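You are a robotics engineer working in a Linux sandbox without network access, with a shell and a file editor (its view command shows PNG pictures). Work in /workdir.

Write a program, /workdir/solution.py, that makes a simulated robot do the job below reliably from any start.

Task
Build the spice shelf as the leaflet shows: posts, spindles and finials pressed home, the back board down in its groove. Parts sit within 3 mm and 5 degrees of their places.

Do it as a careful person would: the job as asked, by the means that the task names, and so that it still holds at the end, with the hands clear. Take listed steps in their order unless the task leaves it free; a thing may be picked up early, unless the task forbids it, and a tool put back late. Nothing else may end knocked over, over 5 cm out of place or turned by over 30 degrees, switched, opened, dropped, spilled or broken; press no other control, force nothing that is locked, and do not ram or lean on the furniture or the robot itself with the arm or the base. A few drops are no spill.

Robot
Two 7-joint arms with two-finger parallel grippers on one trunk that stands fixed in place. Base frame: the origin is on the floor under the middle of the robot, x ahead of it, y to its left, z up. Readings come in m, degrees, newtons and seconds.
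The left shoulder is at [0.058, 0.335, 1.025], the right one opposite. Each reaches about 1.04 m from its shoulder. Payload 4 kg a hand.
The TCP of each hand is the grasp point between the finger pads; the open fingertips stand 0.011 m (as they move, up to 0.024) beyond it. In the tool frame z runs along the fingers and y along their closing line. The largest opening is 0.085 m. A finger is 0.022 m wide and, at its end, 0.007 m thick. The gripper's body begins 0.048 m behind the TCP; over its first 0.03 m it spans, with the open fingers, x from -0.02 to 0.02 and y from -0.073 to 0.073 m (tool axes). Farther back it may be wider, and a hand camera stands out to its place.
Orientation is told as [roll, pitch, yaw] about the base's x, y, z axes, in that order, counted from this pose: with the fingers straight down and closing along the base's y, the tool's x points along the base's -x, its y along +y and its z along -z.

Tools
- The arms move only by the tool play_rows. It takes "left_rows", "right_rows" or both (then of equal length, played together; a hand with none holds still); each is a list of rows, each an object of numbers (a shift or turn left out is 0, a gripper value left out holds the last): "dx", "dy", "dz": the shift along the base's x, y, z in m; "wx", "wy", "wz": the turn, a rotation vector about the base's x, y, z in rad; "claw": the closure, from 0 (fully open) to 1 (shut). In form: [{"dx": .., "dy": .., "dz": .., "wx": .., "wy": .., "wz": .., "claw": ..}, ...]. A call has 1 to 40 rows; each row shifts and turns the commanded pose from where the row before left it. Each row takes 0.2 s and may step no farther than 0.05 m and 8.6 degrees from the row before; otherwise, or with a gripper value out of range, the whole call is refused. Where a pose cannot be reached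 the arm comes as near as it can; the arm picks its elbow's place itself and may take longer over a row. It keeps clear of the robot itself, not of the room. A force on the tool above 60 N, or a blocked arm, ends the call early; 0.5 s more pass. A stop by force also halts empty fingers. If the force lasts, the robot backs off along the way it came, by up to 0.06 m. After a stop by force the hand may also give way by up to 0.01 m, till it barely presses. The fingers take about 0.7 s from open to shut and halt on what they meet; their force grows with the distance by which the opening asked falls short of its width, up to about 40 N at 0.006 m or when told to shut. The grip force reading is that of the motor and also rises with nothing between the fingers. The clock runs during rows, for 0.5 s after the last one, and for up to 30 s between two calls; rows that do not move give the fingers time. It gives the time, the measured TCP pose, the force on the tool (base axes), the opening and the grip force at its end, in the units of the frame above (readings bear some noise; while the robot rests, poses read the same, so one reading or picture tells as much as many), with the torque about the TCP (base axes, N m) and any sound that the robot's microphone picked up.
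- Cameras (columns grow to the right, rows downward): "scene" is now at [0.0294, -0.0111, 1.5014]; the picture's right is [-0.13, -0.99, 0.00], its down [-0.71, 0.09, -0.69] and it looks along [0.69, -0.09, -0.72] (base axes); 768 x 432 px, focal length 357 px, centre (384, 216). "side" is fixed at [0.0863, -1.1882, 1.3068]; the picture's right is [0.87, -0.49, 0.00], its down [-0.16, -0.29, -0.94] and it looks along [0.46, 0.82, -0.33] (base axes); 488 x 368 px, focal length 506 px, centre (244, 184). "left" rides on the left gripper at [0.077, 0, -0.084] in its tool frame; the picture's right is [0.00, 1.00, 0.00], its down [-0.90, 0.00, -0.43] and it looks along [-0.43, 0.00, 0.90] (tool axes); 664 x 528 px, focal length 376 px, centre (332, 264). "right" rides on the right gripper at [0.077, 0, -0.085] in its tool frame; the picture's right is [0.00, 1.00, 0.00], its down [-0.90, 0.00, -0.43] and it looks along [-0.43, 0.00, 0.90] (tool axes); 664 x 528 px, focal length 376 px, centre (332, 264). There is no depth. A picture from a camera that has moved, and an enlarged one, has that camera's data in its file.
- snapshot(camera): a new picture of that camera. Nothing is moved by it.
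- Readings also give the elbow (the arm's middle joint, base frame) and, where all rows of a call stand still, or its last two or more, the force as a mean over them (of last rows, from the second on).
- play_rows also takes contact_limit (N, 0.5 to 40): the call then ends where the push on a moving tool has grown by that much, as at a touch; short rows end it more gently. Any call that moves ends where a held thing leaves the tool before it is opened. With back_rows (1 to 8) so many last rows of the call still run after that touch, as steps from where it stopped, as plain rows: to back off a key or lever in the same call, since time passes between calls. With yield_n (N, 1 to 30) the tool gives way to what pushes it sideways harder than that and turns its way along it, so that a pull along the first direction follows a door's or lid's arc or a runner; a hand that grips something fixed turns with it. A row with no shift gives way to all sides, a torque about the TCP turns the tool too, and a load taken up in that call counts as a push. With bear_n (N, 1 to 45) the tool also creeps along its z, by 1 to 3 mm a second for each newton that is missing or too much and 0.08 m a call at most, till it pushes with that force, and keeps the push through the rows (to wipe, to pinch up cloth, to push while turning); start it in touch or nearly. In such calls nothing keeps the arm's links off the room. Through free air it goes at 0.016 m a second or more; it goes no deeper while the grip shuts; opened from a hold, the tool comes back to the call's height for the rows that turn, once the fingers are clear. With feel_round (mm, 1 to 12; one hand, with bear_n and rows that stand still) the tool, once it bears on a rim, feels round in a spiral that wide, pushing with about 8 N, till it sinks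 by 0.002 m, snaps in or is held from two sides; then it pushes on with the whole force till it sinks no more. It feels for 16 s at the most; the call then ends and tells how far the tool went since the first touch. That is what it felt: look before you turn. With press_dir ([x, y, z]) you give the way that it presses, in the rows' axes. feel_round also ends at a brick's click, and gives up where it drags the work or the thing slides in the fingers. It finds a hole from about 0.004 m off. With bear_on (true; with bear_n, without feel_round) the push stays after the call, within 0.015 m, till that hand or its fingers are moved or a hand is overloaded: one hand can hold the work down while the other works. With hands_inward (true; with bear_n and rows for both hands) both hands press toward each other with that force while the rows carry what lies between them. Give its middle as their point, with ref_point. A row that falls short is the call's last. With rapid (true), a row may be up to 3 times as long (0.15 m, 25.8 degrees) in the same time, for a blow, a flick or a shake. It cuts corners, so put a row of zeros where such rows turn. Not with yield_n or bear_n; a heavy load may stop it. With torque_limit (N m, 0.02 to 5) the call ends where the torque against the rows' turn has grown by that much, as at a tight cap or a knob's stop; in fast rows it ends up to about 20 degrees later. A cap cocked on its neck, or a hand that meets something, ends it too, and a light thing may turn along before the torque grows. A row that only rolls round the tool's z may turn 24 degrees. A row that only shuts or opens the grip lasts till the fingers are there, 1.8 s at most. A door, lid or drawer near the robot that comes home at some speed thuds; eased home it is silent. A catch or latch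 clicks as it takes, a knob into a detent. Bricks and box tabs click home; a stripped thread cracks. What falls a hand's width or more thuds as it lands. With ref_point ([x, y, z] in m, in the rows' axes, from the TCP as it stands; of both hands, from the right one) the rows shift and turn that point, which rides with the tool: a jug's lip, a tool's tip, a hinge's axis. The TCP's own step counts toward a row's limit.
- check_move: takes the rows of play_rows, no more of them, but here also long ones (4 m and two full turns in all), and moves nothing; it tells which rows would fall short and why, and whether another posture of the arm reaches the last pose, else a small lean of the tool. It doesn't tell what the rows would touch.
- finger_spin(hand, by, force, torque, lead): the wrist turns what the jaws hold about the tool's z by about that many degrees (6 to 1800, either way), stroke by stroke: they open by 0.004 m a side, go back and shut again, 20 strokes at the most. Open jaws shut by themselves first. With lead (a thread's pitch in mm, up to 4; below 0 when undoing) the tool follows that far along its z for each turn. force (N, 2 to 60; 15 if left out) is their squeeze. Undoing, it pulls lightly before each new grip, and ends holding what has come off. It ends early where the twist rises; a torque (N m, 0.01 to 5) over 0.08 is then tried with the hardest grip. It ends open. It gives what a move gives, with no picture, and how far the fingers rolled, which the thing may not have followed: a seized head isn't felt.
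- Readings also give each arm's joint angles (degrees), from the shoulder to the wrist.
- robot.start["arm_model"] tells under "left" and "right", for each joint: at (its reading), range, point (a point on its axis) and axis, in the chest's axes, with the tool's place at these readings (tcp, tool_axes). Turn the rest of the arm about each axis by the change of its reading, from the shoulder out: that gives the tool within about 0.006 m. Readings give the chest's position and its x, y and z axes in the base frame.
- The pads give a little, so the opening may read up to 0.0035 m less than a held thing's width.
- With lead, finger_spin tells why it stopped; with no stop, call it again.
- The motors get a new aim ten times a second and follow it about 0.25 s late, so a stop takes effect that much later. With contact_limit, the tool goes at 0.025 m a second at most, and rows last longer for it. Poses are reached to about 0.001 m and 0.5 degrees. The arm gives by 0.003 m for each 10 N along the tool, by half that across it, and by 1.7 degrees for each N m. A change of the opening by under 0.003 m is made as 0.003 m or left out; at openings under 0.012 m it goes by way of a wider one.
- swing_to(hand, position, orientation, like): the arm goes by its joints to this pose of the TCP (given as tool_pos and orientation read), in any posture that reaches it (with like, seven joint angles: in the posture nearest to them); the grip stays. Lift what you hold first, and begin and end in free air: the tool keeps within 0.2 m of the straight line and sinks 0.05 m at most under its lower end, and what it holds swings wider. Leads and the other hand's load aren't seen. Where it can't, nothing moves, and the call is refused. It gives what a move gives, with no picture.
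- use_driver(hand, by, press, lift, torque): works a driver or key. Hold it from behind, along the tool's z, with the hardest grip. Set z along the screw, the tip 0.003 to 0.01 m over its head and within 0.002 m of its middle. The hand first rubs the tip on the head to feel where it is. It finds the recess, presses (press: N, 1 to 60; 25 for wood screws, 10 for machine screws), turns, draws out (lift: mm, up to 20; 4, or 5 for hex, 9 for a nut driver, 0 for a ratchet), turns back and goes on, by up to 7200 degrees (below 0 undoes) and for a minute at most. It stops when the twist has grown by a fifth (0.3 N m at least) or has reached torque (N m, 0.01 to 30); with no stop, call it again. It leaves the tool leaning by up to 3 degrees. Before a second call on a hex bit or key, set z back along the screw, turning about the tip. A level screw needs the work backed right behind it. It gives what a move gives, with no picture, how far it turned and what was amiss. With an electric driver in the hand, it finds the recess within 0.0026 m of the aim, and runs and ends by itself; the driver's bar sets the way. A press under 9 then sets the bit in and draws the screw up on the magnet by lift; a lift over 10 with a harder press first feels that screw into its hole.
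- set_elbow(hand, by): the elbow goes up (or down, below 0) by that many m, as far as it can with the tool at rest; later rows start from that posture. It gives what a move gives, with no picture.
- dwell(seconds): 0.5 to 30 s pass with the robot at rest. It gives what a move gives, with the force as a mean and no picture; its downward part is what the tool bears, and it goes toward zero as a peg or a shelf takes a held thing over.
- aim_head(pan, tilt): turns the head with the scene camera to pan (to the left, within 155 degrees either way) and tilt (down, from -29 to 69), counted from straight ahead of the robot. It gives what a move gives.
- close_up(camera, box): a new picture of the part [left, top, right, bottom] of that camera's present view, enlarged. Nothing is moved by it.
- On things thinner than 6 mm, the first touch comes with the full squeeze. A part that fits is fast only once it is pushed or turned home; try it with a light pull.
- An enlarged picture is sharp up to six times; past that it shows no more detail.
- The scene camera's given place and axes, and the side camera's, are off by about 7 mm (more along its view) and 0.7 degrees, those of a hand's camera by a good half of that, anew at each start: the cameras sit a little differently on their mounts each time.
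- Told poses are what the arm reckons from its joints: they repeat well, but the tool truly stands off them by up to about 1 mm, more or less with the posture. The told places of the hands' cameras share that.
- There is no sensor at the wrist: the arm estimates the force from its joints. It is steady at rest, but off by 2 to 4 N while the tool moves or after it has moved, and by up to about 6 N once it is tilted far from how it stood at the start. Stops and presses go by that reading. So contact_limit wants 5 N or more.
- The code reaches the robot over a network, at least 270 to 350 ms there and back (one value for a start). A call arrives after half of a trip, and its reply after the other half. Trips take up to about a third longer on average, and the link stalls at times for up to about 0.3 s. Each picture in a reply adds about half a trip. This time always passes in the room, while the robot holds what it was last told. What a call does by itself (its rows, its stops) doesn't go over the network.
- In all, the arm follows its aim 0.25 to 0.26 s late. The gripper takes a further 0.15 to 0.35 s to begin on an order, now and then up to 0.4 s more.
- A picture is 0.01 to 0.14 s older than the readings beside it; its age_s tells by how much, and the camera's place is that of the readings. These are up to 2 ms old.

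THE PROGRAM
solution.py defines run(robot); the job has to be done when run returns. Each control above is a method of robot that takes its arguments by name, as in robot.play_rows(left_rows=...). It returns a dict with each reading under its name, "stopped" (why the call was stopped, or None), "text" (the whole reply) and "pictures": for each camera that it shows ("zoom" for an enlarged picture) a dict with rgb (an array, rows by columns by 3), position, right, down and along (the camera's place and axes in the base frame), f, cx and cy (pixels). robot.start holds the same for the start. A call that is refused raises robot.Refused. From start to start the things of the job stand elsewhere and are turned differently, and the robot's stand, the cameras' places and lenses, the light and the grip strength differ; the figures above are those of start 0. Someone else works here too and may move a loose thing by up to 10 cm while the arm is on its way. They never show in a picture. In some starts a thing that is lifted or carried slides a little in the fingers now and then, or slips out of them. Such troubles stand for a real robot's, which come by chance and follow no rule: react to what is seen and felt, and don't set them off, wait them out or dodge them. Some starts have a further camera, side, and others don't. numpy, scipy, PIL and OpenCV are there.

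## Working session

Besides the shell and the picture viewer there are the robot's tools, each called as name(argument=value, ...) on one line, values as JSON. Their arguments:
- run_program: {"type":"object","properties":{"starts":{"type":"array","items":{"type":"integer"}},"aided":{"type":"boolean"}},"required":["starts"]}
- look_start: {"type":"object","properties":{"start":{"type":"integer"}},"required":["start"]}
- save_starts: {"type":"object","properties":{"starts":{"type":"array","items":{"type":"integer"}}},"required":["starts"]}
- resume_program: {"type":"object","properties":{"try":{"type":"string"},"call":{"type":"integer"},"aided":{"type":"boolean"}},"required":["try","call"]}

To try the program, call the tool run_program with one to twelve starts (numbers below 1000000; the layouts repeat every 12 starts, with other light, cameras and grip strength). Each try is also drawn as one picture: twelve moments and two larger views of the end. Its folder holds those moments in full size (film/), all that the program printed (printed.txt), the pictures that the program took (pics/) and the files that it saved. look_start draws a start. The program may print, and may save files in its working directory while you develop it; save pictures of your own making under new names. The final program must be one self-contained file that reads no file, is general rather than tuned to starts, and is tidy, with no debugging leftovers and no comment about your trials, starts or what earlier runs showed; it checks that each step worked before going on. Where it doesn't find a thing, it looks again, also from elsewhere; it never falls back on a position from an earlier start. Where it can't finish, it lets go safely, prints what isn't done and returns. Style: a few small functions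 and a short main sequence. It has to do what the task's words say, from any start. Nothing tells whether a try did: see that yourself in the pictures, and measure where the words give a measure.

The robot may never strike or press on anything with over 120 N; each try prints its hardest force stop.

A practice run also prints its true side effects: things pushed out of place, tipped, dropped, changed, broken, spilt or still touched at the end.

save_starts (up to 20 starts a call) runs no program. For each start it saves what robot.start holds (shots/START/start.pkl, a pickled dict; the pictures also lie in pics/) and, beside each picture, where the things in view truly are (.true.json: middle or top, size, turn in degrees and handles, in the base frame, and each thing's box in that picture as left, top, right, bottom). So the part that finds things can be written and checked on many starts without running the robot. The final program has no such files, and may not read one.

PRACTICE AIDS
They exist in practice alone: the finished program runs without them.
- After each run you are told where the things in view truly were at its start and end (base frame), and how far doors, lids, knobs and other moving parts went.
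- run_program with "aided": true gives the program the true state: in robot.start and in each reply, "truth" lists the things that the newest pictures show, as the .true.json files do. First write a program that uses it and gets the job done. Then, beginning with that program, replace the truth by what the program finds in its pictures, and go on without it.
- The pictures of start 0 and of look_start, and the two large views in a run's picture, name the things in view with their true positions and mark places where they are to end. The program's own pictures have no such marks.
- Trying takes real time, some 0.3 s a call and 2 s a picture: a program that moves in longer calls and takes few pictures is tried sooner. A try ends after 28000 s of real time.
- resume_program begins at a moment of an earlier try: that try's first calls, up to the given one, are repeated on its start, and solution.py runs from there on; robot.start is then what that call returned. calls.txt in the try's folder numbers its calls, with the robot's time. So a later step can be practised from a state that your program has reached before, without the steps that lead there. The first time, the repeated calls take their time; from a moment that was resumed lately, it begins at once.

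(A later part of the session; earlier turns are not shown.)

run_program(starts=[800,801,802,803,804,805,806,807,808,809,810,811])

```text
start 800: the program ran to its end; ended at 741 s after 331 calls; force stops 0; side effects: none; picture: runs/033_start800/film.png
truly, at the start (base frame, m): gallery rail middle [0.605, -0.08, 0.77], turned -90.0 degrees; arched back board middle [0.825, -0.08, 0.796], turned -90.0 degrees; turned spindle middle [0.675, 0.29, 0.786], turned -90.0 degrees; turned spindle middle [0.675, 0.244, 0.786], turned -90.0 degrees; turned spindle middle [0.675, 0.198, 0.786], turned -90.0 degrees; turned spindle middle [0.675, 0.152, 0.786], turned -90.0 degrees; turned spindle middle [0.75, 0.267, 0.786], turned -90.0 degrees; turned spindle middle [0.75, 0.221, 0.786], turned -90.0 degrees; turned spindle middle [0.75, 0.175, 0.786], turned -90.0 degrees; corner post middle [0.84, -0.38, 0.762], turned 162.0 degrees; brass finial middle [0.597, -0.281, 0.763], turned -70.0 degrees; corner post middle [0.807, -0.411, 0.762], turned -127.0 degrees; brass finial middle [0.705, -0.315, 0.763], turned -178.0 degrees; oak shelf board middle [0.715, -0.08, 0.761], turned -90.0 degrees; shelf kit board middle [0.715, -0.08, 0.756], turned -90.0 degrees; lettered mug middle [0.44, 0.945, 0.978], turned -38.0 degrees
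truly, at the end (base frame, m): gallery rail middle [0.678, -0.08, 0.821], turned -90.0 degrees; arched back board middle [0.753, -0.079, 0.804], turned -90.0 degrees; turned spindle middle [0.678, 0.0, 0.793], turned -130.0 degrees; turned spindle middle [0.678, -0.08, 0.793], turned -160.0 degrees; turned spindle middle [0.678, -0.16, 0.793], turned -152.0 degrees; turned spindle middle [0.678, -0.2, 0.793], turned 158.0 degrees; turned spindle middle [0.677, 0.04, 0.793], turned -148.0 degrees; turned spindle middle [0.678, -0.04, 0.793], turned -160.0 degrees; turned spindle middle [0.678, -0.12, 0.793], turned -147.0 degrees; corner post middle [0.677, 0.082, 0.799], turned 171.0 degrees; brass finial middle [0.677, 0.082, 0.839], turned -46.0 degrees; corner post middle [0.678, -0.242, 0.799], turned -34.0 degrees; brass finial middle [0.678, -0.242, 0.839], turned -170.0 degrees; lettered mug middle [0.44, 0.945, 0.978], turned -38.0 degrees; water bottle middle [0.581, 0.964, 1.046], turned 20.0 degrees; water bottle cap middle [0.581, 0.964, 1.168], turned 20.0 degrees
The shelf is built.

start 801: the program ran to its end; ended at 769 s after 329 calls; force stops 0; side effects: none; picture: runs/033_start801/film.png
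truly, at the start (base frame, m): gallery rail middle [0.605, -0.03, 0.77], turned -90.0 degrees; arched back board middle [0.825, -0.03, 0.796], turned -90.0 degrees; turned spindle middle [0.675, 0.34, 0.786], turned -90.0 degrees; turned spindle middle [0.675, 0.294, 0.786], turned -90.0 degrees; turned spindle middle [0.675, 0.248, 0.786], turned -90.0 degrees; turned spindle middle [0.675, 0.202, 0.786], turned -90.0 degrees; turned spindle middle [0.75, 0.317, 0.786], turned -90.0 degrees; turned spindle middle [0.75, 0.271, 0.786], turned -90.0 degrees; turned spindle middle [0.75, 0.225, 0.786], turned -90.0 degrees; corner post middle [0.815, -0.225, 0.762], turned 169.0 degrees; brass finial middle [0.521, -0.019, 0.75], turned -111.0 degrees; corner post middle [0.782, -0.35, 0.762], turned -146.0 degrees; brass finial middle [0.67, -0.36, 0.763], turned -90.0 degrees; oak shelf board middle [0.715, -0.03, 0.761], turned -90.0 degrees; shelf kit board middle [0.715, -0.03, 0.756], turned -90.0 degrees
truly, at the end (base frame, m): gallery rail middle [0.678, -0.03, 0.821], turned -90.0 degrees; arched back board middle [0.753, -0.029, 0.804], turned -90.0 degrees; turned spindle middle [0.677, 0.051, 0.793], turned -150.0 degrees; turned spindle middle [0.678, -0.029, 0.793], turned -161.0 degrees; turned spindle middle [0.678, -0.109, 0.793], turned -150.0 degrees; turned spindle middle [0.678, -0.149, 0.793], turned 178.0 degrees; turned spindle middle [0.677, 0.091, 0.793], turned -160.0 degrees; turned spindle middle [0.678, 0.011, 0.793], turned -160.0 degrees; turned spindle middle [0.678, -0.069, 0.793], turned -160.0 degrees; corner post middle [0.677, 0.133, 0.799], turned -78.0 degrees; brass finial middle [0.677, 0.133, 0.839], turned -167.0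 degrees; corner post middle [0.678, -0.191, 0.799], turned 87.0 degrees; brass finial middle [0.678, -0.191, 0.839], turned -79.0 degrees
The shelf is built.

start 802: the program ran to its end; ended at 673 s after 297 calls; force stops 0; side effects: none; picture: runs/033_start802/film.png
truly, at the start (base frame, m): gallery rail middle [0.605, -0.03, 0.77], turned -90.0 degrees; arched back board middle [0.825, -0.03, 0.796], turned -90.0 degrees; turned spindle middle [0.675, 0.34, 0.786], turned -90.0 degrees; turned spindle middle [0.675, 0.294, 0.786], turned -90.0 degrees; turned spindle middle [0.675, 0.248, 0.786], turned -90.0 degrees; turned spindle middle [0.675, 0.202, 0.786], turned -90.0 degrees; turned spindle middle [0.75, 0.317, 0.786], turned -90.0 degrees; turned spindle middle [0.75, 0.271, 0.786], turned -90.0 degrees; turned spindle middle [0.75, 0.225, 0.786], turned -90.0 degrees; corner post middle [0.739, -0.259, 0.762], turned 30.0 degrees; brass finial middle [0.576, -0.281, 0.763], turned 103.0 degrees; corner post middle [0.814, -0.345, 0.762], turned 154.0 degrees; brass finial middle [0.633, -0.299, 0.763], turned -27.0 degrees; oak shelf board middle [0.715, -0.03, 0.761], turned -90.0 degrees; shelf kit board middle [0.715, -0.03, 0.756], turned -90.0 degrees
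truly, at the end (base frame, m): gallery rail middle [0.679, -0.03, 0.821], turned -90.0 degrees; arched back board middle [0.754, -0.029, 0.804], turned -90.0 degrees; turned spindle middle [0.678, 0.051, 0.793], turned -151.0 degrees; turned spindle middle [0.678, -0.029, 0.793], turned -160.0 degrees; turned spindle middle [0.678, -0.109, 0.793], turned -152.0 degrees; turned spindle middle [0.678, -0.149, 0.793], turned 180.0 degrees; turned spindle middle [0.678, 0.091, 0.793], turned -160.0 degrees; turned spindle middle [0.678, 0.011, 0.793], turned -160.0 degrees; turned spindle middle [0.678, -0.069, 0.793], turned -160.0 degrees; corner post middle [0.678, 0.133, 0.799], turned -160.0 degrees; brass finial middle [0.678, 0.133, 0.839], turned 139.0 degrees; corner post middle [0.678, -0.192, 0.799], turned -132.0 degrees; brass finial middle [0.678, -0.192, 0.839], turned -22.0 degrees; lettered mug middle [0.44, 0.995, 0.978], turned -38.0 degrees
truly, parts that move: laser bracket slides from 0 (shut) to 160 (open) mm: -0 at the start, -0 to -0 on the way, -0 at the end
The shelf is built.

start 803: the program ran to its end; ended at 686 s after 302 calls; force stops 0; side effects: none; picture: runs/033_start803/film.png
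truly, at the start (base frame, m): gallery rail middle [0.605, -0.03, 0.77], turned -90.0 degrees; arched back board middle [0.825, -0.03, 0.796], turned -90.0 degrees; turned spindle middle [0.675, 0.34, 0.786], turned -90.0 degrees; turned spindle middle [0.675, 0.294, 0.786], turned -90.0 degrees; turned spindle middle [0.675, 0.248, 0.786], turned -90.0 degrees; turned spindle middle [0.675, 0.202, 0.786], turned -90.0 degrees; turned spindle middle [0.75, 0.317, 0.786], turned -90.0 degrees; turned spindle middle [0.75, 0.271, 0.786], turned -90.0 degrees; turned spindle middle [0.75, 0.225, 0.786], turned -90.0 degrees; corner post middle [0.798, -0.221, 0.762], turned -112.0 degrees; brass finial middle [0.597, -0.288, 0.763], turned 7.0 degrees; corner post middle [0.768, -0.416, 0.762], turned 6.0 degrees; brass finial middle [0.619, -0.242, 0.763], turned -147.0 degrees; oak shelf board middle [0.715, -0.03, 0.761], turned -90.0 degrees; shelf kit board middle [0.715, -0.03, 0.756], turned -90.0 degrees
truly, at the end (base frame, m): gallery rail middle [0.678, -0.03, 0.821], turned -90.0 degrees; arched back board middle [0.754, -0.029, 0.804], turned -90.0 degrees; turned spindle middle [0.678, 0.05, 0.793], turned -149.0 degrees; turned spindle middle [0.678, -0.03, 0.793], turned -160.0 degrees; turned spindle middle [0.678, -0.11, 0.793], turned -152.0 degrees; turned spindle middle [0.678, -0.15, 0.793], turned 180.0 degrees; turned spindle middle [0.678, 0.09, 0.793], turned -159.0 degrees; turned spindle middle [0.678, 0.01, 0.793], turned -159.0 degrees; turned spindle middle [0.678, -0.07, 0.793], turned -160.0 degrees; corner post middle [0.678, 0.132, 0.799], turned -155.0 degrees; brass finial middle [0.678, -0.192, 0.839], turned 14.0 degrees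; corner post middle [0.678, -0.192, 0.799], turned 140.0 degrees; brass finial middle [0.678, 0.132, 0.839], turned -126.0 degrees; lettered mug middle [0.44, 0.995, 0.978], turned -38.0 degrees
The shelf is built.

start 804: the program ran to its end; ended at 652 s after 293 calls; force stops 0; side effects: none; picture: runs/033_start804/film.png
truly, at the start (base frame, m): gallery rail middle [0.605, -0.13, 0.77], turned -90.0 degrees; arched back board middle [0.825, -0.13, 0.796], turned -90.0 degrees; turned spindle middle [0.675, 0.24, 0.786], turned -90.0 degrees; turned spindle middle [0.675, 0.194, 0.786], turned -90.0 degrees; turned spindle middle [0.675, 0.148, 0.786], turned -90.0 degrees; turned spindle middle [0.675, 0.102, 0.786], turned -90.0 degrees; turned spindle middle [0.75, 0.217, 0.786], turned -90.0 degrees; turned spindle middle [0.75, 0.171, 0.786], turned -90.0 degrees; turned spindle middle [0.75, 0.125, 0.786], turned -90.0 degrees; corner post middle [0.77, -0.358, 0.762], turned 177.0 degrees; brass finial middle [0.685, -0.37, 0.763], turned -143.0 degrees; corner post middle [0.825, -0.482, 0.762], turned -111.0 degrees; brass finial middle [0.511, -0.237, 0.75], turned 35.0 degrees; oak shelf board middle [0.715, -0.13, 0.761], turned -90.0 degrees; shelf kit board middle [0.715, -0.13, 0.756], turned -90.0 degrees
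truly, at the end (base frame, m): gallery rail middle [0.677, -0.13, 0.821], turned -90.0 degrees; arched back board middle [0.753, -0.129, 0.804], turned -90.0 degrees; turned spindle middle [0.678, -0.049, 0.793], turned -120.0 degrees; turned spindle middle [0.678, -0.129, 0.793], turned -150.0 degrees; turned spindle middle [0.678, -0.209, 0.793], turned -152.0 degrees; turned spindle middle [0.678, -0.249, 0.793], turned 180.0 degrees; turned spindle middle [0.677, -0.009, 0.793], turned -150.0 degrees; turned spindle middle [0.678, -0.089, 0.793], turned -139.0 degrees; turned spindle middle [0.678, -0.169, 0.793], turned -139.0 degrees; corner post middle [0.677, 0.033, 0.799], turned -78.0 degrees; brass finial middle [0.678, -0.291, 0.839], turned -145.0 degrees; corner post middle [0.678, -0.291, 0.799], turned -140.0 degrees; brass finial middle [0.677, 0.033, 0.839], turned 124.0 degrees
truly, parts that move: laser bracket slides from 0 (shut) to 160 (open) mm: -0 at the start, -0 to -0 on the way, -0 at the end
The shelf is built.

start 805: the program ran to its end; ended at 640 s after 286 calls; force stops 0; side effects: none; picture: runs/033_start805/film.png
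truly, at the start (base frame, m): gallery rail middle [0.605, -0.03, 0.77], turned -90.0 degrees; arched back board middle [0.825, -0.03, 0.796], turned -90.0 degrees; turned spindle middle [0.675, 0.34, 0.786], turned -90.0 degrees; turned spindle middle [0.675, 0.294, 0.786], turned -90.0 degrees; turned spindle middle [0.675, 0.248, 0.786], turned -90.0 degrees; turned spindle middle [0.675, 0.202, 0.786], turned -90.0 degrees; turned spindle middle [0.75, 0.317, 0.786], turned -90.0 degrees; turned spindle middle [0.75, 0.271, 0.786], turned -90.0 degrees; turned spindle middle [0.75, 0.225, 0.786], turned -90.0 degrees; corner post middle [0.788, -0.261, 0.762], turned -67.0 degrees; brass finial middle [0.58, -0.295, 0.763], turned -64.0 degrees; corner post middle [0.831, -0.405, 0.762], turned 158.0 degrees; brass finial middle [0.73, -0.253, 0.763], turned 152.0 degrees; oak shelf board middle [0.715, -0.03, 0.761], turned -90.0 degrees; shelf kit board middle [0.715, -0.03, 0.756], turned -90.0 degrees
truly, at the end (base frame, m): gallery rail middle [0.679, -0.03, 0.821], turned -90.0 degrees; arched back board middle [0.754, -0.029, 0.804], turned -90.0 degrees; turned spindle middle [0.678, 0.051, 0.793], turned -149.0 degrees; turned spindle middle [0.678, -0.029, 0.793], turned -164.0 degrees; turned spindle middle [0.678, -0.109, 0.793], turned -152.0 degrees; turned spindle middle [0.678, -0.149, 0.793], turned 180.0 degrees; turned spindle middle [0.678, 0.091, 0.793], turned -160.0 degrees; turned spindle middle [0.678, 0.011, 0.793], turned -160.0 degrees; turned spindle middle [0.678, -0.069, 0.793], turned -160.0 degrees; corner post middle [0.678, 0.133, 0.799], turned -160.0 degrees; brass finial middle [0.678, 0.133, 0.839], turned -29.0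 degrees; corner post middle [0.678, -0.191, 0.799], turned 114.0 degrees; brass finial middle [0.678, -0.191, 0.839], turned -151.0 degrees
truly, parts that move: laser bracket slides from 0 (shut) to 160 (open) mm: -0 at the start, -0 to -0 on the way, -0 at the end; laser pole crank turns from 0 (shut) to 2880 (open) degrees: -0 at the start, -0 to -0 on the way, -0 at the end
The shelf is built.

start 806: the program ran to its end; ended at 742 s after 331 calls; force stops 0; side effects: none; picture: runs/033_start806/film.png
truly, at the start (base frame, m): gallery rail middle [0.605, -0.03, 0.77], turned -90.0 degrees; arched back board middle [0.825, -0.03, 0.796], turned -90.0 degrees; turned spindle middle [0.675, 0.34, 0.786], turned -90.0 degrees; turned spindle middle [0.675, 0.294, 0.786], turned -90.0 degrees; turned spindle middle [0.675, 0.248, 0.786], turned -90.0 degrees; turned spindle middle [0.675, 0.202, 0.786], turned -90.0 degrees; turned spindle middle [0.75, 0.317, 0.786], turned -90.0 degrees; turned spindle middle [0.75, 0.271, 0.786], turned -90.0 degrees; turned spindle middle [0.75, 0.225, 0.786], turned -90.0 degrees; corner post middle [0.737, -0.248, 0.762], turned 45.0 degrees; brass finial middle [0.517, -0.315, 0.75], turned -88.0 degrees; corner post middle [0.773, -0.434, 0.762], turned 141.0 degrees; brass finial middle [0.613, -0.292, 0.763], turned -148.0 degrees; oak shelf board middle [0.715, -0.03, 0.761], turned -90.0 degrees; shelf kit board middle [0.715, -0.03, 0.756], turned -90.0 degrees
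truly, at the end (base frame, m): gallery rail middle [0.678, -0.03, 0.821], turned -90.0 degrees; arched back board middle [0.754, -0.029, 0.804], turned -90.0 degrees; turned spindle middle [0.678, 0.05, 0.793], turned -150.0 degrees; turned spindle middle [0.678, -0.03, 0.793], turned -162.0 degrees; turned spindle middle [0.678, -0.11, 0.793], turned -153.0 degrees; turned spindle middle [0.678, -0.15, 0.793], turned 180.0 degrees; turned spindle middle [0.678, 0.09, 0.793], turned -160.0 degrees; turned spindle middle [0.678, 0.01, 0.793], turned -133.0 degrees; turned spindle middle [0.678, -0.07, 0.793], turned -160.0 degrees; corner post middle [0.678, 0.132, 0.799], turned 161.0 degrees; brass finial middle [0.678, 0.132, 0.839], turned -44.0 degrees; corner post middle [0.678, -0.192, 0.799], turned 8.0 degrees; brass finial middle [0.678, -0.192, 0.839], turned -136.0 degrees; lettered mug middle [0.44, 0.995, 0.978], turned -38.0 degrees
truly, parts that move: laser bracket slides from 0 (shut) to 160 (open) mm: -0 at the start, -0 to -0 on the way, -0 at the end
The shelf is built.

start 807: the program ran to its end; ended at 692 s after 324 calls; force stops 0; side effects: none; picture: runs/033_start807/film.png
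truly, at the start (base frame, m): gallery rail middle [0.605, -0.03, 0.77], turned -90.0 degrees; arched back board middle [0.825, -0.03, 0.796], turned -90.0 degrees; turned spindle middle [0.675, 0.34, 0.786], turned -90.0 degrees; turned spindle middle [0.675, 0.294, 0.786], turned -90.0 degrees; turned spindle middle [0.675, 0.248, 0.786], turned -90.0 degrees; turned spindle middle [0.675, 0.202, 0.786], turned -90.0 degrees; turned spindle middle [0.75, 0.317, 0.786], turned -90.0 degrees; turned spindle middle [0.75, 0.271, 0.786], turned -90.0 degrees; turned spindle middle [0.75, 0.225, 0.786], turned -90.0 degrees; corner post middle [0.773, -0.259, 0.762], turned 31.0 degrees; brass finial middle [0.592, -0.266, 0.763], turned -162.0 degrees; corner post middle [0.788, -0.389, 0.762], turned 91.0 degrees; brass finial middle [0.703, -0.298, 0.763], turned 18.0 degrees; oak shelf board middle [0.715, -0.03, 0.761], turned -90.0 degrees; shelf kit board middle [0.715, -0.03, 0.756], turned -90.0 degrees
truly, at the end (base frame, m): gallery rail middle [0.678, -0.03, 0.821], turned -90.0 degrees; arched back board middle [0.753, -0.029, 0.804], turned -90.0 degrees; turned spindle middle [0.678, 0.05, 0.793], turned -150.0 degrees; turned spindle middle [0.678, -0.03, 0.793], turned -160.0 degrees; turned spindle middle [0.678, -0.11, 0.793], turned -152.0 degrees; turned spindle middle [0.678, -0.15, 0.793], turned 178.0 degrees; turned spindle middle [0.678, 0.09, 0.793], turned -160.0 degrees; turned spindle middle [0.678, 0.01, 0.793], turned -160.0 degrees; turned spindle middle [0.678, -0.07, 0.793], turned -165.0 degrees; corner post middle [0.678, 0.132, 0.799], turned -49.0 degrees; brass finial middle [0.678, 0.132, 0.839], turned -118.0 degrees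; corner post middle [0.678, -0.192, 0.799], turned 174.0 degrees; brass finial middle [0.678, -0.192, 0.839], turned 24.0 degrees; lettered mug middle [0.44, 0.995, 0.978], turned -38.0 degrees
The shelf is built.

start 808: the program ran to its end; ended at 706 s after 312 calls; force stops 0; side effects: none; picture: runs/033_start808/film.png
truly, at the start (base frame, m): gallery rail middle [0.605, -0.03, 0.77], turned -90.0 degrees; arched back board middle [0.825, -0.03, 0.796], turned -90.0 degrees; turned spindle middle [0.675, 0.34, 0.786], turned -90.0 degrees; turned spindle middle [0.675, 0.294, 0.786], turned -90.0 degrees; turned spindle middle [0.675, 0.248, 0.786], turned -90.0 degrees; turned spindle middle [0.675, 0.202, 0.786], turned -90.0 degrees; turned spindle middle [0.75, 0.317, 0.786], turned -90.0 degrees; turned spindle middle [0.75, 0.271, 0.786], turned -90.0 degrees; turned spindle middle [0.75, 0.225, 0.786], turned -90.0 degrees; corner post middle [0.842, -0.239, 0.762], turned 142.0 degrees; brass finial middle [0.514, -0.22, 0.75], turned 90.0 degrees; corner post middle [0.785, -0.429, 0.762], turned 4.0 degrees; brass finial middle [0.646, -0.257, 0.763], turned 108.0 degrees; oak shelf board middle [0.715, -0.03, 0.761], turned -90.0 degrees
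truly, at the end (base frame, m): gallery rail middle [0.678, -0.03, 0.821], turned -90.0 degrees; arched back board middle [0.754, -0.029, 0.804], turned -90.0 degrees; turned spindle middle [0.678, 0.05, 0.793], turned -150.0 degrees; turned spindle middle [0.678, -0.03, 0.793], turned -160.0 degrees; turned spindle middle [0.678, -0.11, 0.793], turned -151.0 degrees; turned spindle middle [0.678, -0.15, 0.793], turned 179.0 degrees; turned spindle middle [0.678, 0.09, 0.793], turned -144.0 degrees; turned spindle middle [0.678, 0.01, 0.793], turned -160.0 degrees; turned spindle middle [0.678, -0.07, 0.793], turned -159.0 degrees; corner post middle [0.677, 0.132, 0.799], turned 172.0 degrees; brass finial middle [0.678, -0.192, 0.839], turned 156.0 degrees; corner post middle [0.678, -0.192, 0.799], turned 174.0 degrees; brass finial middle [0.677, 0.132, 0.839], turned 147.0 degrees
truly, parts that move: laser bracket slides from 0 (shut) to 160 (open) mm: -0 at the start, -0 to -0 on the way, -0 at the end
The rail has slipped out of the fingers.
The shelf is built.

start 809: the program ran to its end; ended at 617 s after 288 calls; force stops 0; side effects: none; picture: runs/033_start809/film.png
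truly, at the start (base frame, m): gallery rail middle [0.52, 0.406, 0.77], turned -45.0 degrees; arched back board middle [0.675, 0.562, 0.796], turned -45.0 degrees; turned spindle middle [0.308, 0.718, 0.786], turned -45.0 degrees; turned spindle middle [0.34, 0.685, 0.786], turned -45.0 degrees; turned spindle middle [0.373, 0.653, 0.786], turned -45.0 degrees; turned spindle middle [0.405, 0.62, 0.786], turned -45.0 degrees; turned spindle middle [0.377, 0.754, 0.786], turned -45.0 degrees; turned spindle middle [0.41, 0.722, 0.786], turned -45.0 degrees; turned spindle middle [0.442, 0.689, 0.786], turned -45.0 degrees; corner post middle [0.856, 0.369, 0.762], turned 122.0 degrees; brass finial middle [0.692, 0.235, 0.763], turned 135.0 degrees; corner post middle [0.905, 0.345, 0.762], turned -154.0 degrees; brass finial middle [0.718, 0.315, 0.763], turned 54.0 degrees; oak shelf board middle [0.598, 0.484, 0.761], turned -45.0 degrees; shelf kit board middle [0.598, 0.484, 0.756], turned -45.0 degrees
truly, at the end (base frame, m): gallery rail middle [0.571, 0.458, 0.821], turned -45.0 degrees; arched back board middle [0.624, 0.512, 0.804], turned -45.0 degrees; turned spindle middle [0.514, 0.514, 0.793], turned -117.0 degrees; turned spindle middle [0.571, 0.458, 0.793], turned -147.0 degrees; turned spindle middle [0.628, 0.401, 0.793], turned -145.0 degrees; turned spindle middle [0.656, 0.373, 0.793], turned -64.0 degrees; turned spindle middle [0.486, 0.542, 0.793], turned -116.0 degrees; turned spindle middle [0.542, 0.486, 0.793], turned -148.0 degrees; turned spindle middle [0.599, 0.43, 0.793], turned -62.0 degrees; corner post middle [0.456, 0.572, 0.799], turned 45.0 degrees; brass finial middle [0.686, 0.344, 0.839], turned 148.0 degrees; corner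 post middle [0.686, 0.344, 0.799], turned -70.0 degrees; brass finial middle [0.456, 0.572, 0.839], turned 144.0 degrees; oak shelf board middle [0.598, 0.485, 0.761], turned -45.0 degrees; shelf kit board middle [0.598, 0.484, 0.756], turned -45.0 degrees
The shelf is built.

start 810: the program ran to its end; ended at 696 s after 307 calls; force stops 0; side effects: none; picture: runs/033_start810/film.png
truly, at the start (base frame, m): gallery rail middle [0.605, 0.02, 0.77], turned -90.0 degrees; arched back board middle [0.825, 0.02, 0.796], turned -90.0 degrees; turned spindle middle [0.675, 0.39, 0.786], turned -90.0 degrees; turned spindle middle [0.675, 0.344, 0.786], turned -90.0 degrees; turned spindle middle [0.675, 0.298, 0.786], turned -90.0 degrees; turned spindle middle [0.675, 0.252, 0.786], turned -90.0 degrees; turned spindle middle [0.75, 0.367, 0.786], turned -90.0 degrees; turned spindle middle [0.75, 0.321, 0.786], turned -90.0 degrees; turned spindle middle [0.75, 0.275, 0.786], turned -90.0 degrees; corner post middle [0.84, -0.182, 0.762], turned -32.0 degrees; brass finial middle [0.584, -0.2, 0.763], turned -177.0 degrees; corner post middle [0.761, -0.362, 0.762], turned 52.0 degrees; brass finial middle [0.622, -0.21, 0.763], turned 71.0 degrees; oak shelf board middle [0.715, 0.02, 0.761], turned -90.0 degrees; shelf kit board middle [0.715, 0.02, 0.756], turned -90.0 degrees
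truly, at the end (base frame, m): gallery rail middle [0.678, 0.02, 0.821], turned -90.0 degrees; arched back board middle [0.753, 0.021, 0.804], turned -90.0 degrees; turned spindle middle [0.677, 0.1, 0.793], turned -164.0 degrees; turned spindle middle [0.677, 0.02, 0.793], turned -160.0 degrees; turned spindle middle [0.678, -0.06, 0.793], turned -160.0 degrees; turned spindle middle [0.678, -0.1, 0.793], turned -130.0 degrees; turned spindle middle [0.677, 0.14, 0.793], turned -160.0 degrees; turned spindle middle [0.677, 0.06, 0.793], turned -160.0 degrees; turned spindle middle [0.677, -0.02, 0.793], turned -160.0 degrees; corner post middle [0.677, 0.182, 0.799], turned -155.0 degrees; brass finial middle [0.677, 0.182, 0.839], turned -147.0 degrees; corner post middle [0.678, -0.142, 0.799], turned 125.0 degrees; brass finial middle [0.678, -0.142, 0.839], turned 77.0 degrees
The shelf is built.

start 811: the program ran to its end; ended at 598 s after 284 calls; force stops 0; side effects: none; picture: runs/033_start811/film.png
truly, at the start (base frame, m): gallery rail middle [0.52, 0.407, 0.77], turned -45.0 degrees; arched back board middle [0.675, 0.562, 0.796], turned -45.0 degrees; turned spindle middle [0.308, 0.718, 0.786], turned -45.0 degrees; turned spindle middle [0.34, 0.685, 0.786], turned -45.0 degrees; turned spindle middle [0.373, 0.653, 0.786], turned -45.0 degrees; turned spindle middle [0.405, 0.62, 0.786], turned -45.0 degrees; turned spindle middle [0.377, 0.754, 0.786], turned -45.0 degrees; turned spindle middle [0.409, 0.722, 0.786], turned -45.0 degrees; turned spindle middle [0.442, 0.689, 0.786], turned -45.0 degrees; corner post middle [0.845, 0.381, 0.762], turned -149.0 degrees; brass finial middle [0.695, 0.269, 0.763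], turned 133.0 degrees; corner post middle [0.926, 0.263, 0.762], turned -149.0 degrees; brass finial middle [0.691, 0.21, 0.763], turned -1.0 degrees; oak shelf board middle [0.598, 0.484, 0.761], turned -45.0 degrees; shelf kit board middle [0.598, 0.484, 0.756], turned -45.0 degrees
truly, at the end (base frame, m): gallery rail middle [0.571, 0.457, 0.821], turned -45.0 degrees; arched back board middle [0.624, 0.512, 0.804], turned -45.0 degrees; turned spindle middle [0.514, 0.514, 0.793], turned -116.0 degrees; turned spindle middle [0.571, 0.458, 0.793], turned -146.0 degrees; turned spindle middle [0.627, 0.401, 0.793], turned -147.0 degrees; turned spindle middle [0.656, 0.373, 0.793], turned -64.0 degrees; turned spindle middle [0.485, 0.542, 0.793], turned -116.0 degrees; turned spindle middle [0.542, 0.486, 0.793], turned -145.0 degrees; turned spindle middle [0.599, 0.43, 0.793], turned -64.0 degrees; corner post middle [0.456, 0.572, 0.799], turned 26.0 degrees; brass finial middle [0.456, 0.572, 0.839], turned 180.0 degrees; corner post middle [0.686, 0.344, 0.799], turned -149.0 degrees; brass finial middle [0.686, 0.344, 0.839], turned 12.0 degrees; oak shelf board middle [0.597, 0.485, 0.761], turned -45.0 degrees; shelf kit board middle [0.598, 0.484, 0.756], turned -45.0 degrees
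The shelf is built.
```

View /workdir/runs/033_start808/film.png

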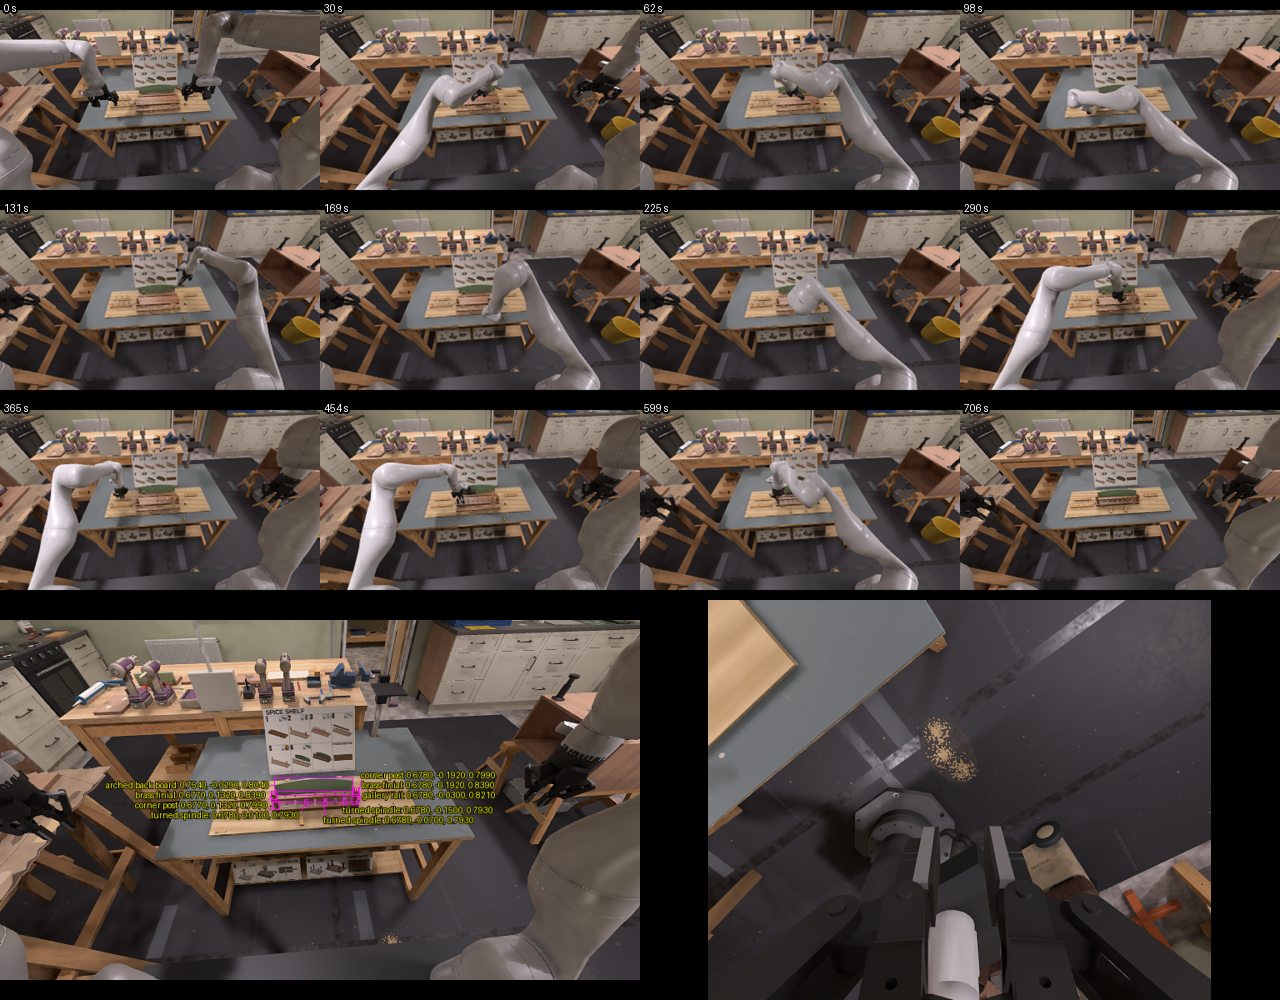

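```bash
cd /workdir; ls runs/033_start808 runs/033_start808/film; for d in runs/033_start*; do echo $d $(cat $d/printed.txt | tr '\n' ' '); done; grep -n -i -E "thud|left the tool|pop|crack" runs/033_start*/calls.txt | head -20
```

```text
runs/033_start808:
calls.txt
film
film.png
pics
printed.txt
solution.py

runs/033_start808/film:
00_0s.png
01_30s.png
02_62s.png
03_98s.png
04_131s.png
05_169s.png
06_225s.png
07_290s.png
08_365s.png
09_454s.png
10_599s.png
11_706s.png
runs/033_start800 The shelf is built.
runs/033_start801 The shelf is built.
runs/033_start802 The shelf is built.
runs/033_start803 The shelf is built.
runs/033_start804 The shelf is built.
runs/033_start805 The shelf is built.
runs/033_start806 The shelf is built.
runs/033_start807 The shelf is built.
runs/033_start808 The rail has slipped out of the fingers. The shelf is built.
runs/033_start809 The shelf is built.
runs/033_start810 The shelf is built.
runs/033_start811 The shelf is built.
```

```bash
cd /workdir && ls runs/033_start808/pics | grep png | tail -18; tail -75 runs/033_start808/calls.txt | cut -c1-150 | head -60; cat mont.py
```

```text
202_left.png
208_left.png
222_left.png
227_left.png
241_left.png
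244_left.png
254_left.png
256_left.png
258_left.png
261_left.png
264_left.png
283_right.png
294_right.png
299_right.png
314_right.png
320_right.png
332_right.png
335_right.png
238 544.6 s play_rows
239 551.1 s play_rows
240 552.5 s play_rows
241 556.8 s play_rows
242 557.1 s snapshot
243 558.8 s play_rows
244 561.2 s play_rows
245 562.9 s play_rows
246 568.1 s play_rows
247 570.4 s play_rows
248 572.0 s play_rows
249 574.1 s play_rows
250 575.3 s play_rows
251 580.5 s play_rows
252 580.8 s snapshot
253 582.5 s play_rows
254 585.0 s play_rows
255 586.4 s play_rows
256 594.3 s play_rows
257 594.6 s snapshot
258 597.3 s play_rows
259 599.2 s play_rows
260 600.7 s play_rows
261 602.1 s play_rows
262 603.5 s play_rows
263 605.0 s play_rows
264 606.4 s play_rows
265 607.8 s play_rows
266 609.3 s play_rows
267 610.7 s play_rows
268 612.8 s play_rows
269 613.9 s play_rows
270 619.5 s play_rows
271 619.9 s snapshot
272 621.8 s play_rows
273 624.1 s play_rows
274 625.6 s play_rows
275 631.5 s play_rows
276 631.8 s snapshot
277 634.1 s play_rows
278 636.0 s play_rows
279 637.5 s play_rows
280 638.9 s play_rows
281 640.4 s play_rows
282 641.8 s play_rows
283 643.2 s play_rows
284 644.7 s play_rows
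285 646.7 s play_rows
286 651.8 s play_rows
287 653.4 s play_rows
288 653.7 s snapshot
289 655.9 s play_rows
290 660.1 s play_rows
291 660.5 s snapshot
292 662.1 s play_rows
293 664.6 s play_rows
294 666.2 s play_rows
295 667.7 s play_rows
296 669.1 s play_rows
297 670.5 s play_rows
import sys
from PIL import Image, ImageDraw
def mont(files,out,cols=2,scale=1.0):
    ims=[Image.open(f).convert('RGB') for f in files]
    ims=[i.resize((int(i.width*scale),int(i.height*scale)),Image.LANCZOS) for i in ims]
    w=max(i.width for i in ims);h=max(i.height for i in ims)
    rows=(len(ims)+cols-1)//cols
    W=Image.new('RGB',(w*cols,h*rows))
    for j,i in enumerate(ims):
        ImageDraw.Draw(i).text((4,2),files[j].split('/')[-1],fill=(255,255,0))
        W.paste(i,((j%cols)*w,(j//cols)*h))
    W.save(out)
if __name__=='__main__':
    mont(sys.argv[4:],sys.argv[1],int(sys.argv[2]),float(sys.argv[3]))
```

```bash
cd /workdir && P=runs/033_start808/pics; python3 mont.py /tmp/m808.png 4 0.55 $P/241_left.png $P/244_left.png $P/254_left.png $P/256_left.png $P/258_left.png $P/261_left.png $P/264_left.png $P/283_right.png $P/299_right.png $P/320_right.png $P/332_right.png $P/335_right.png
```

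```text
(no output)
```

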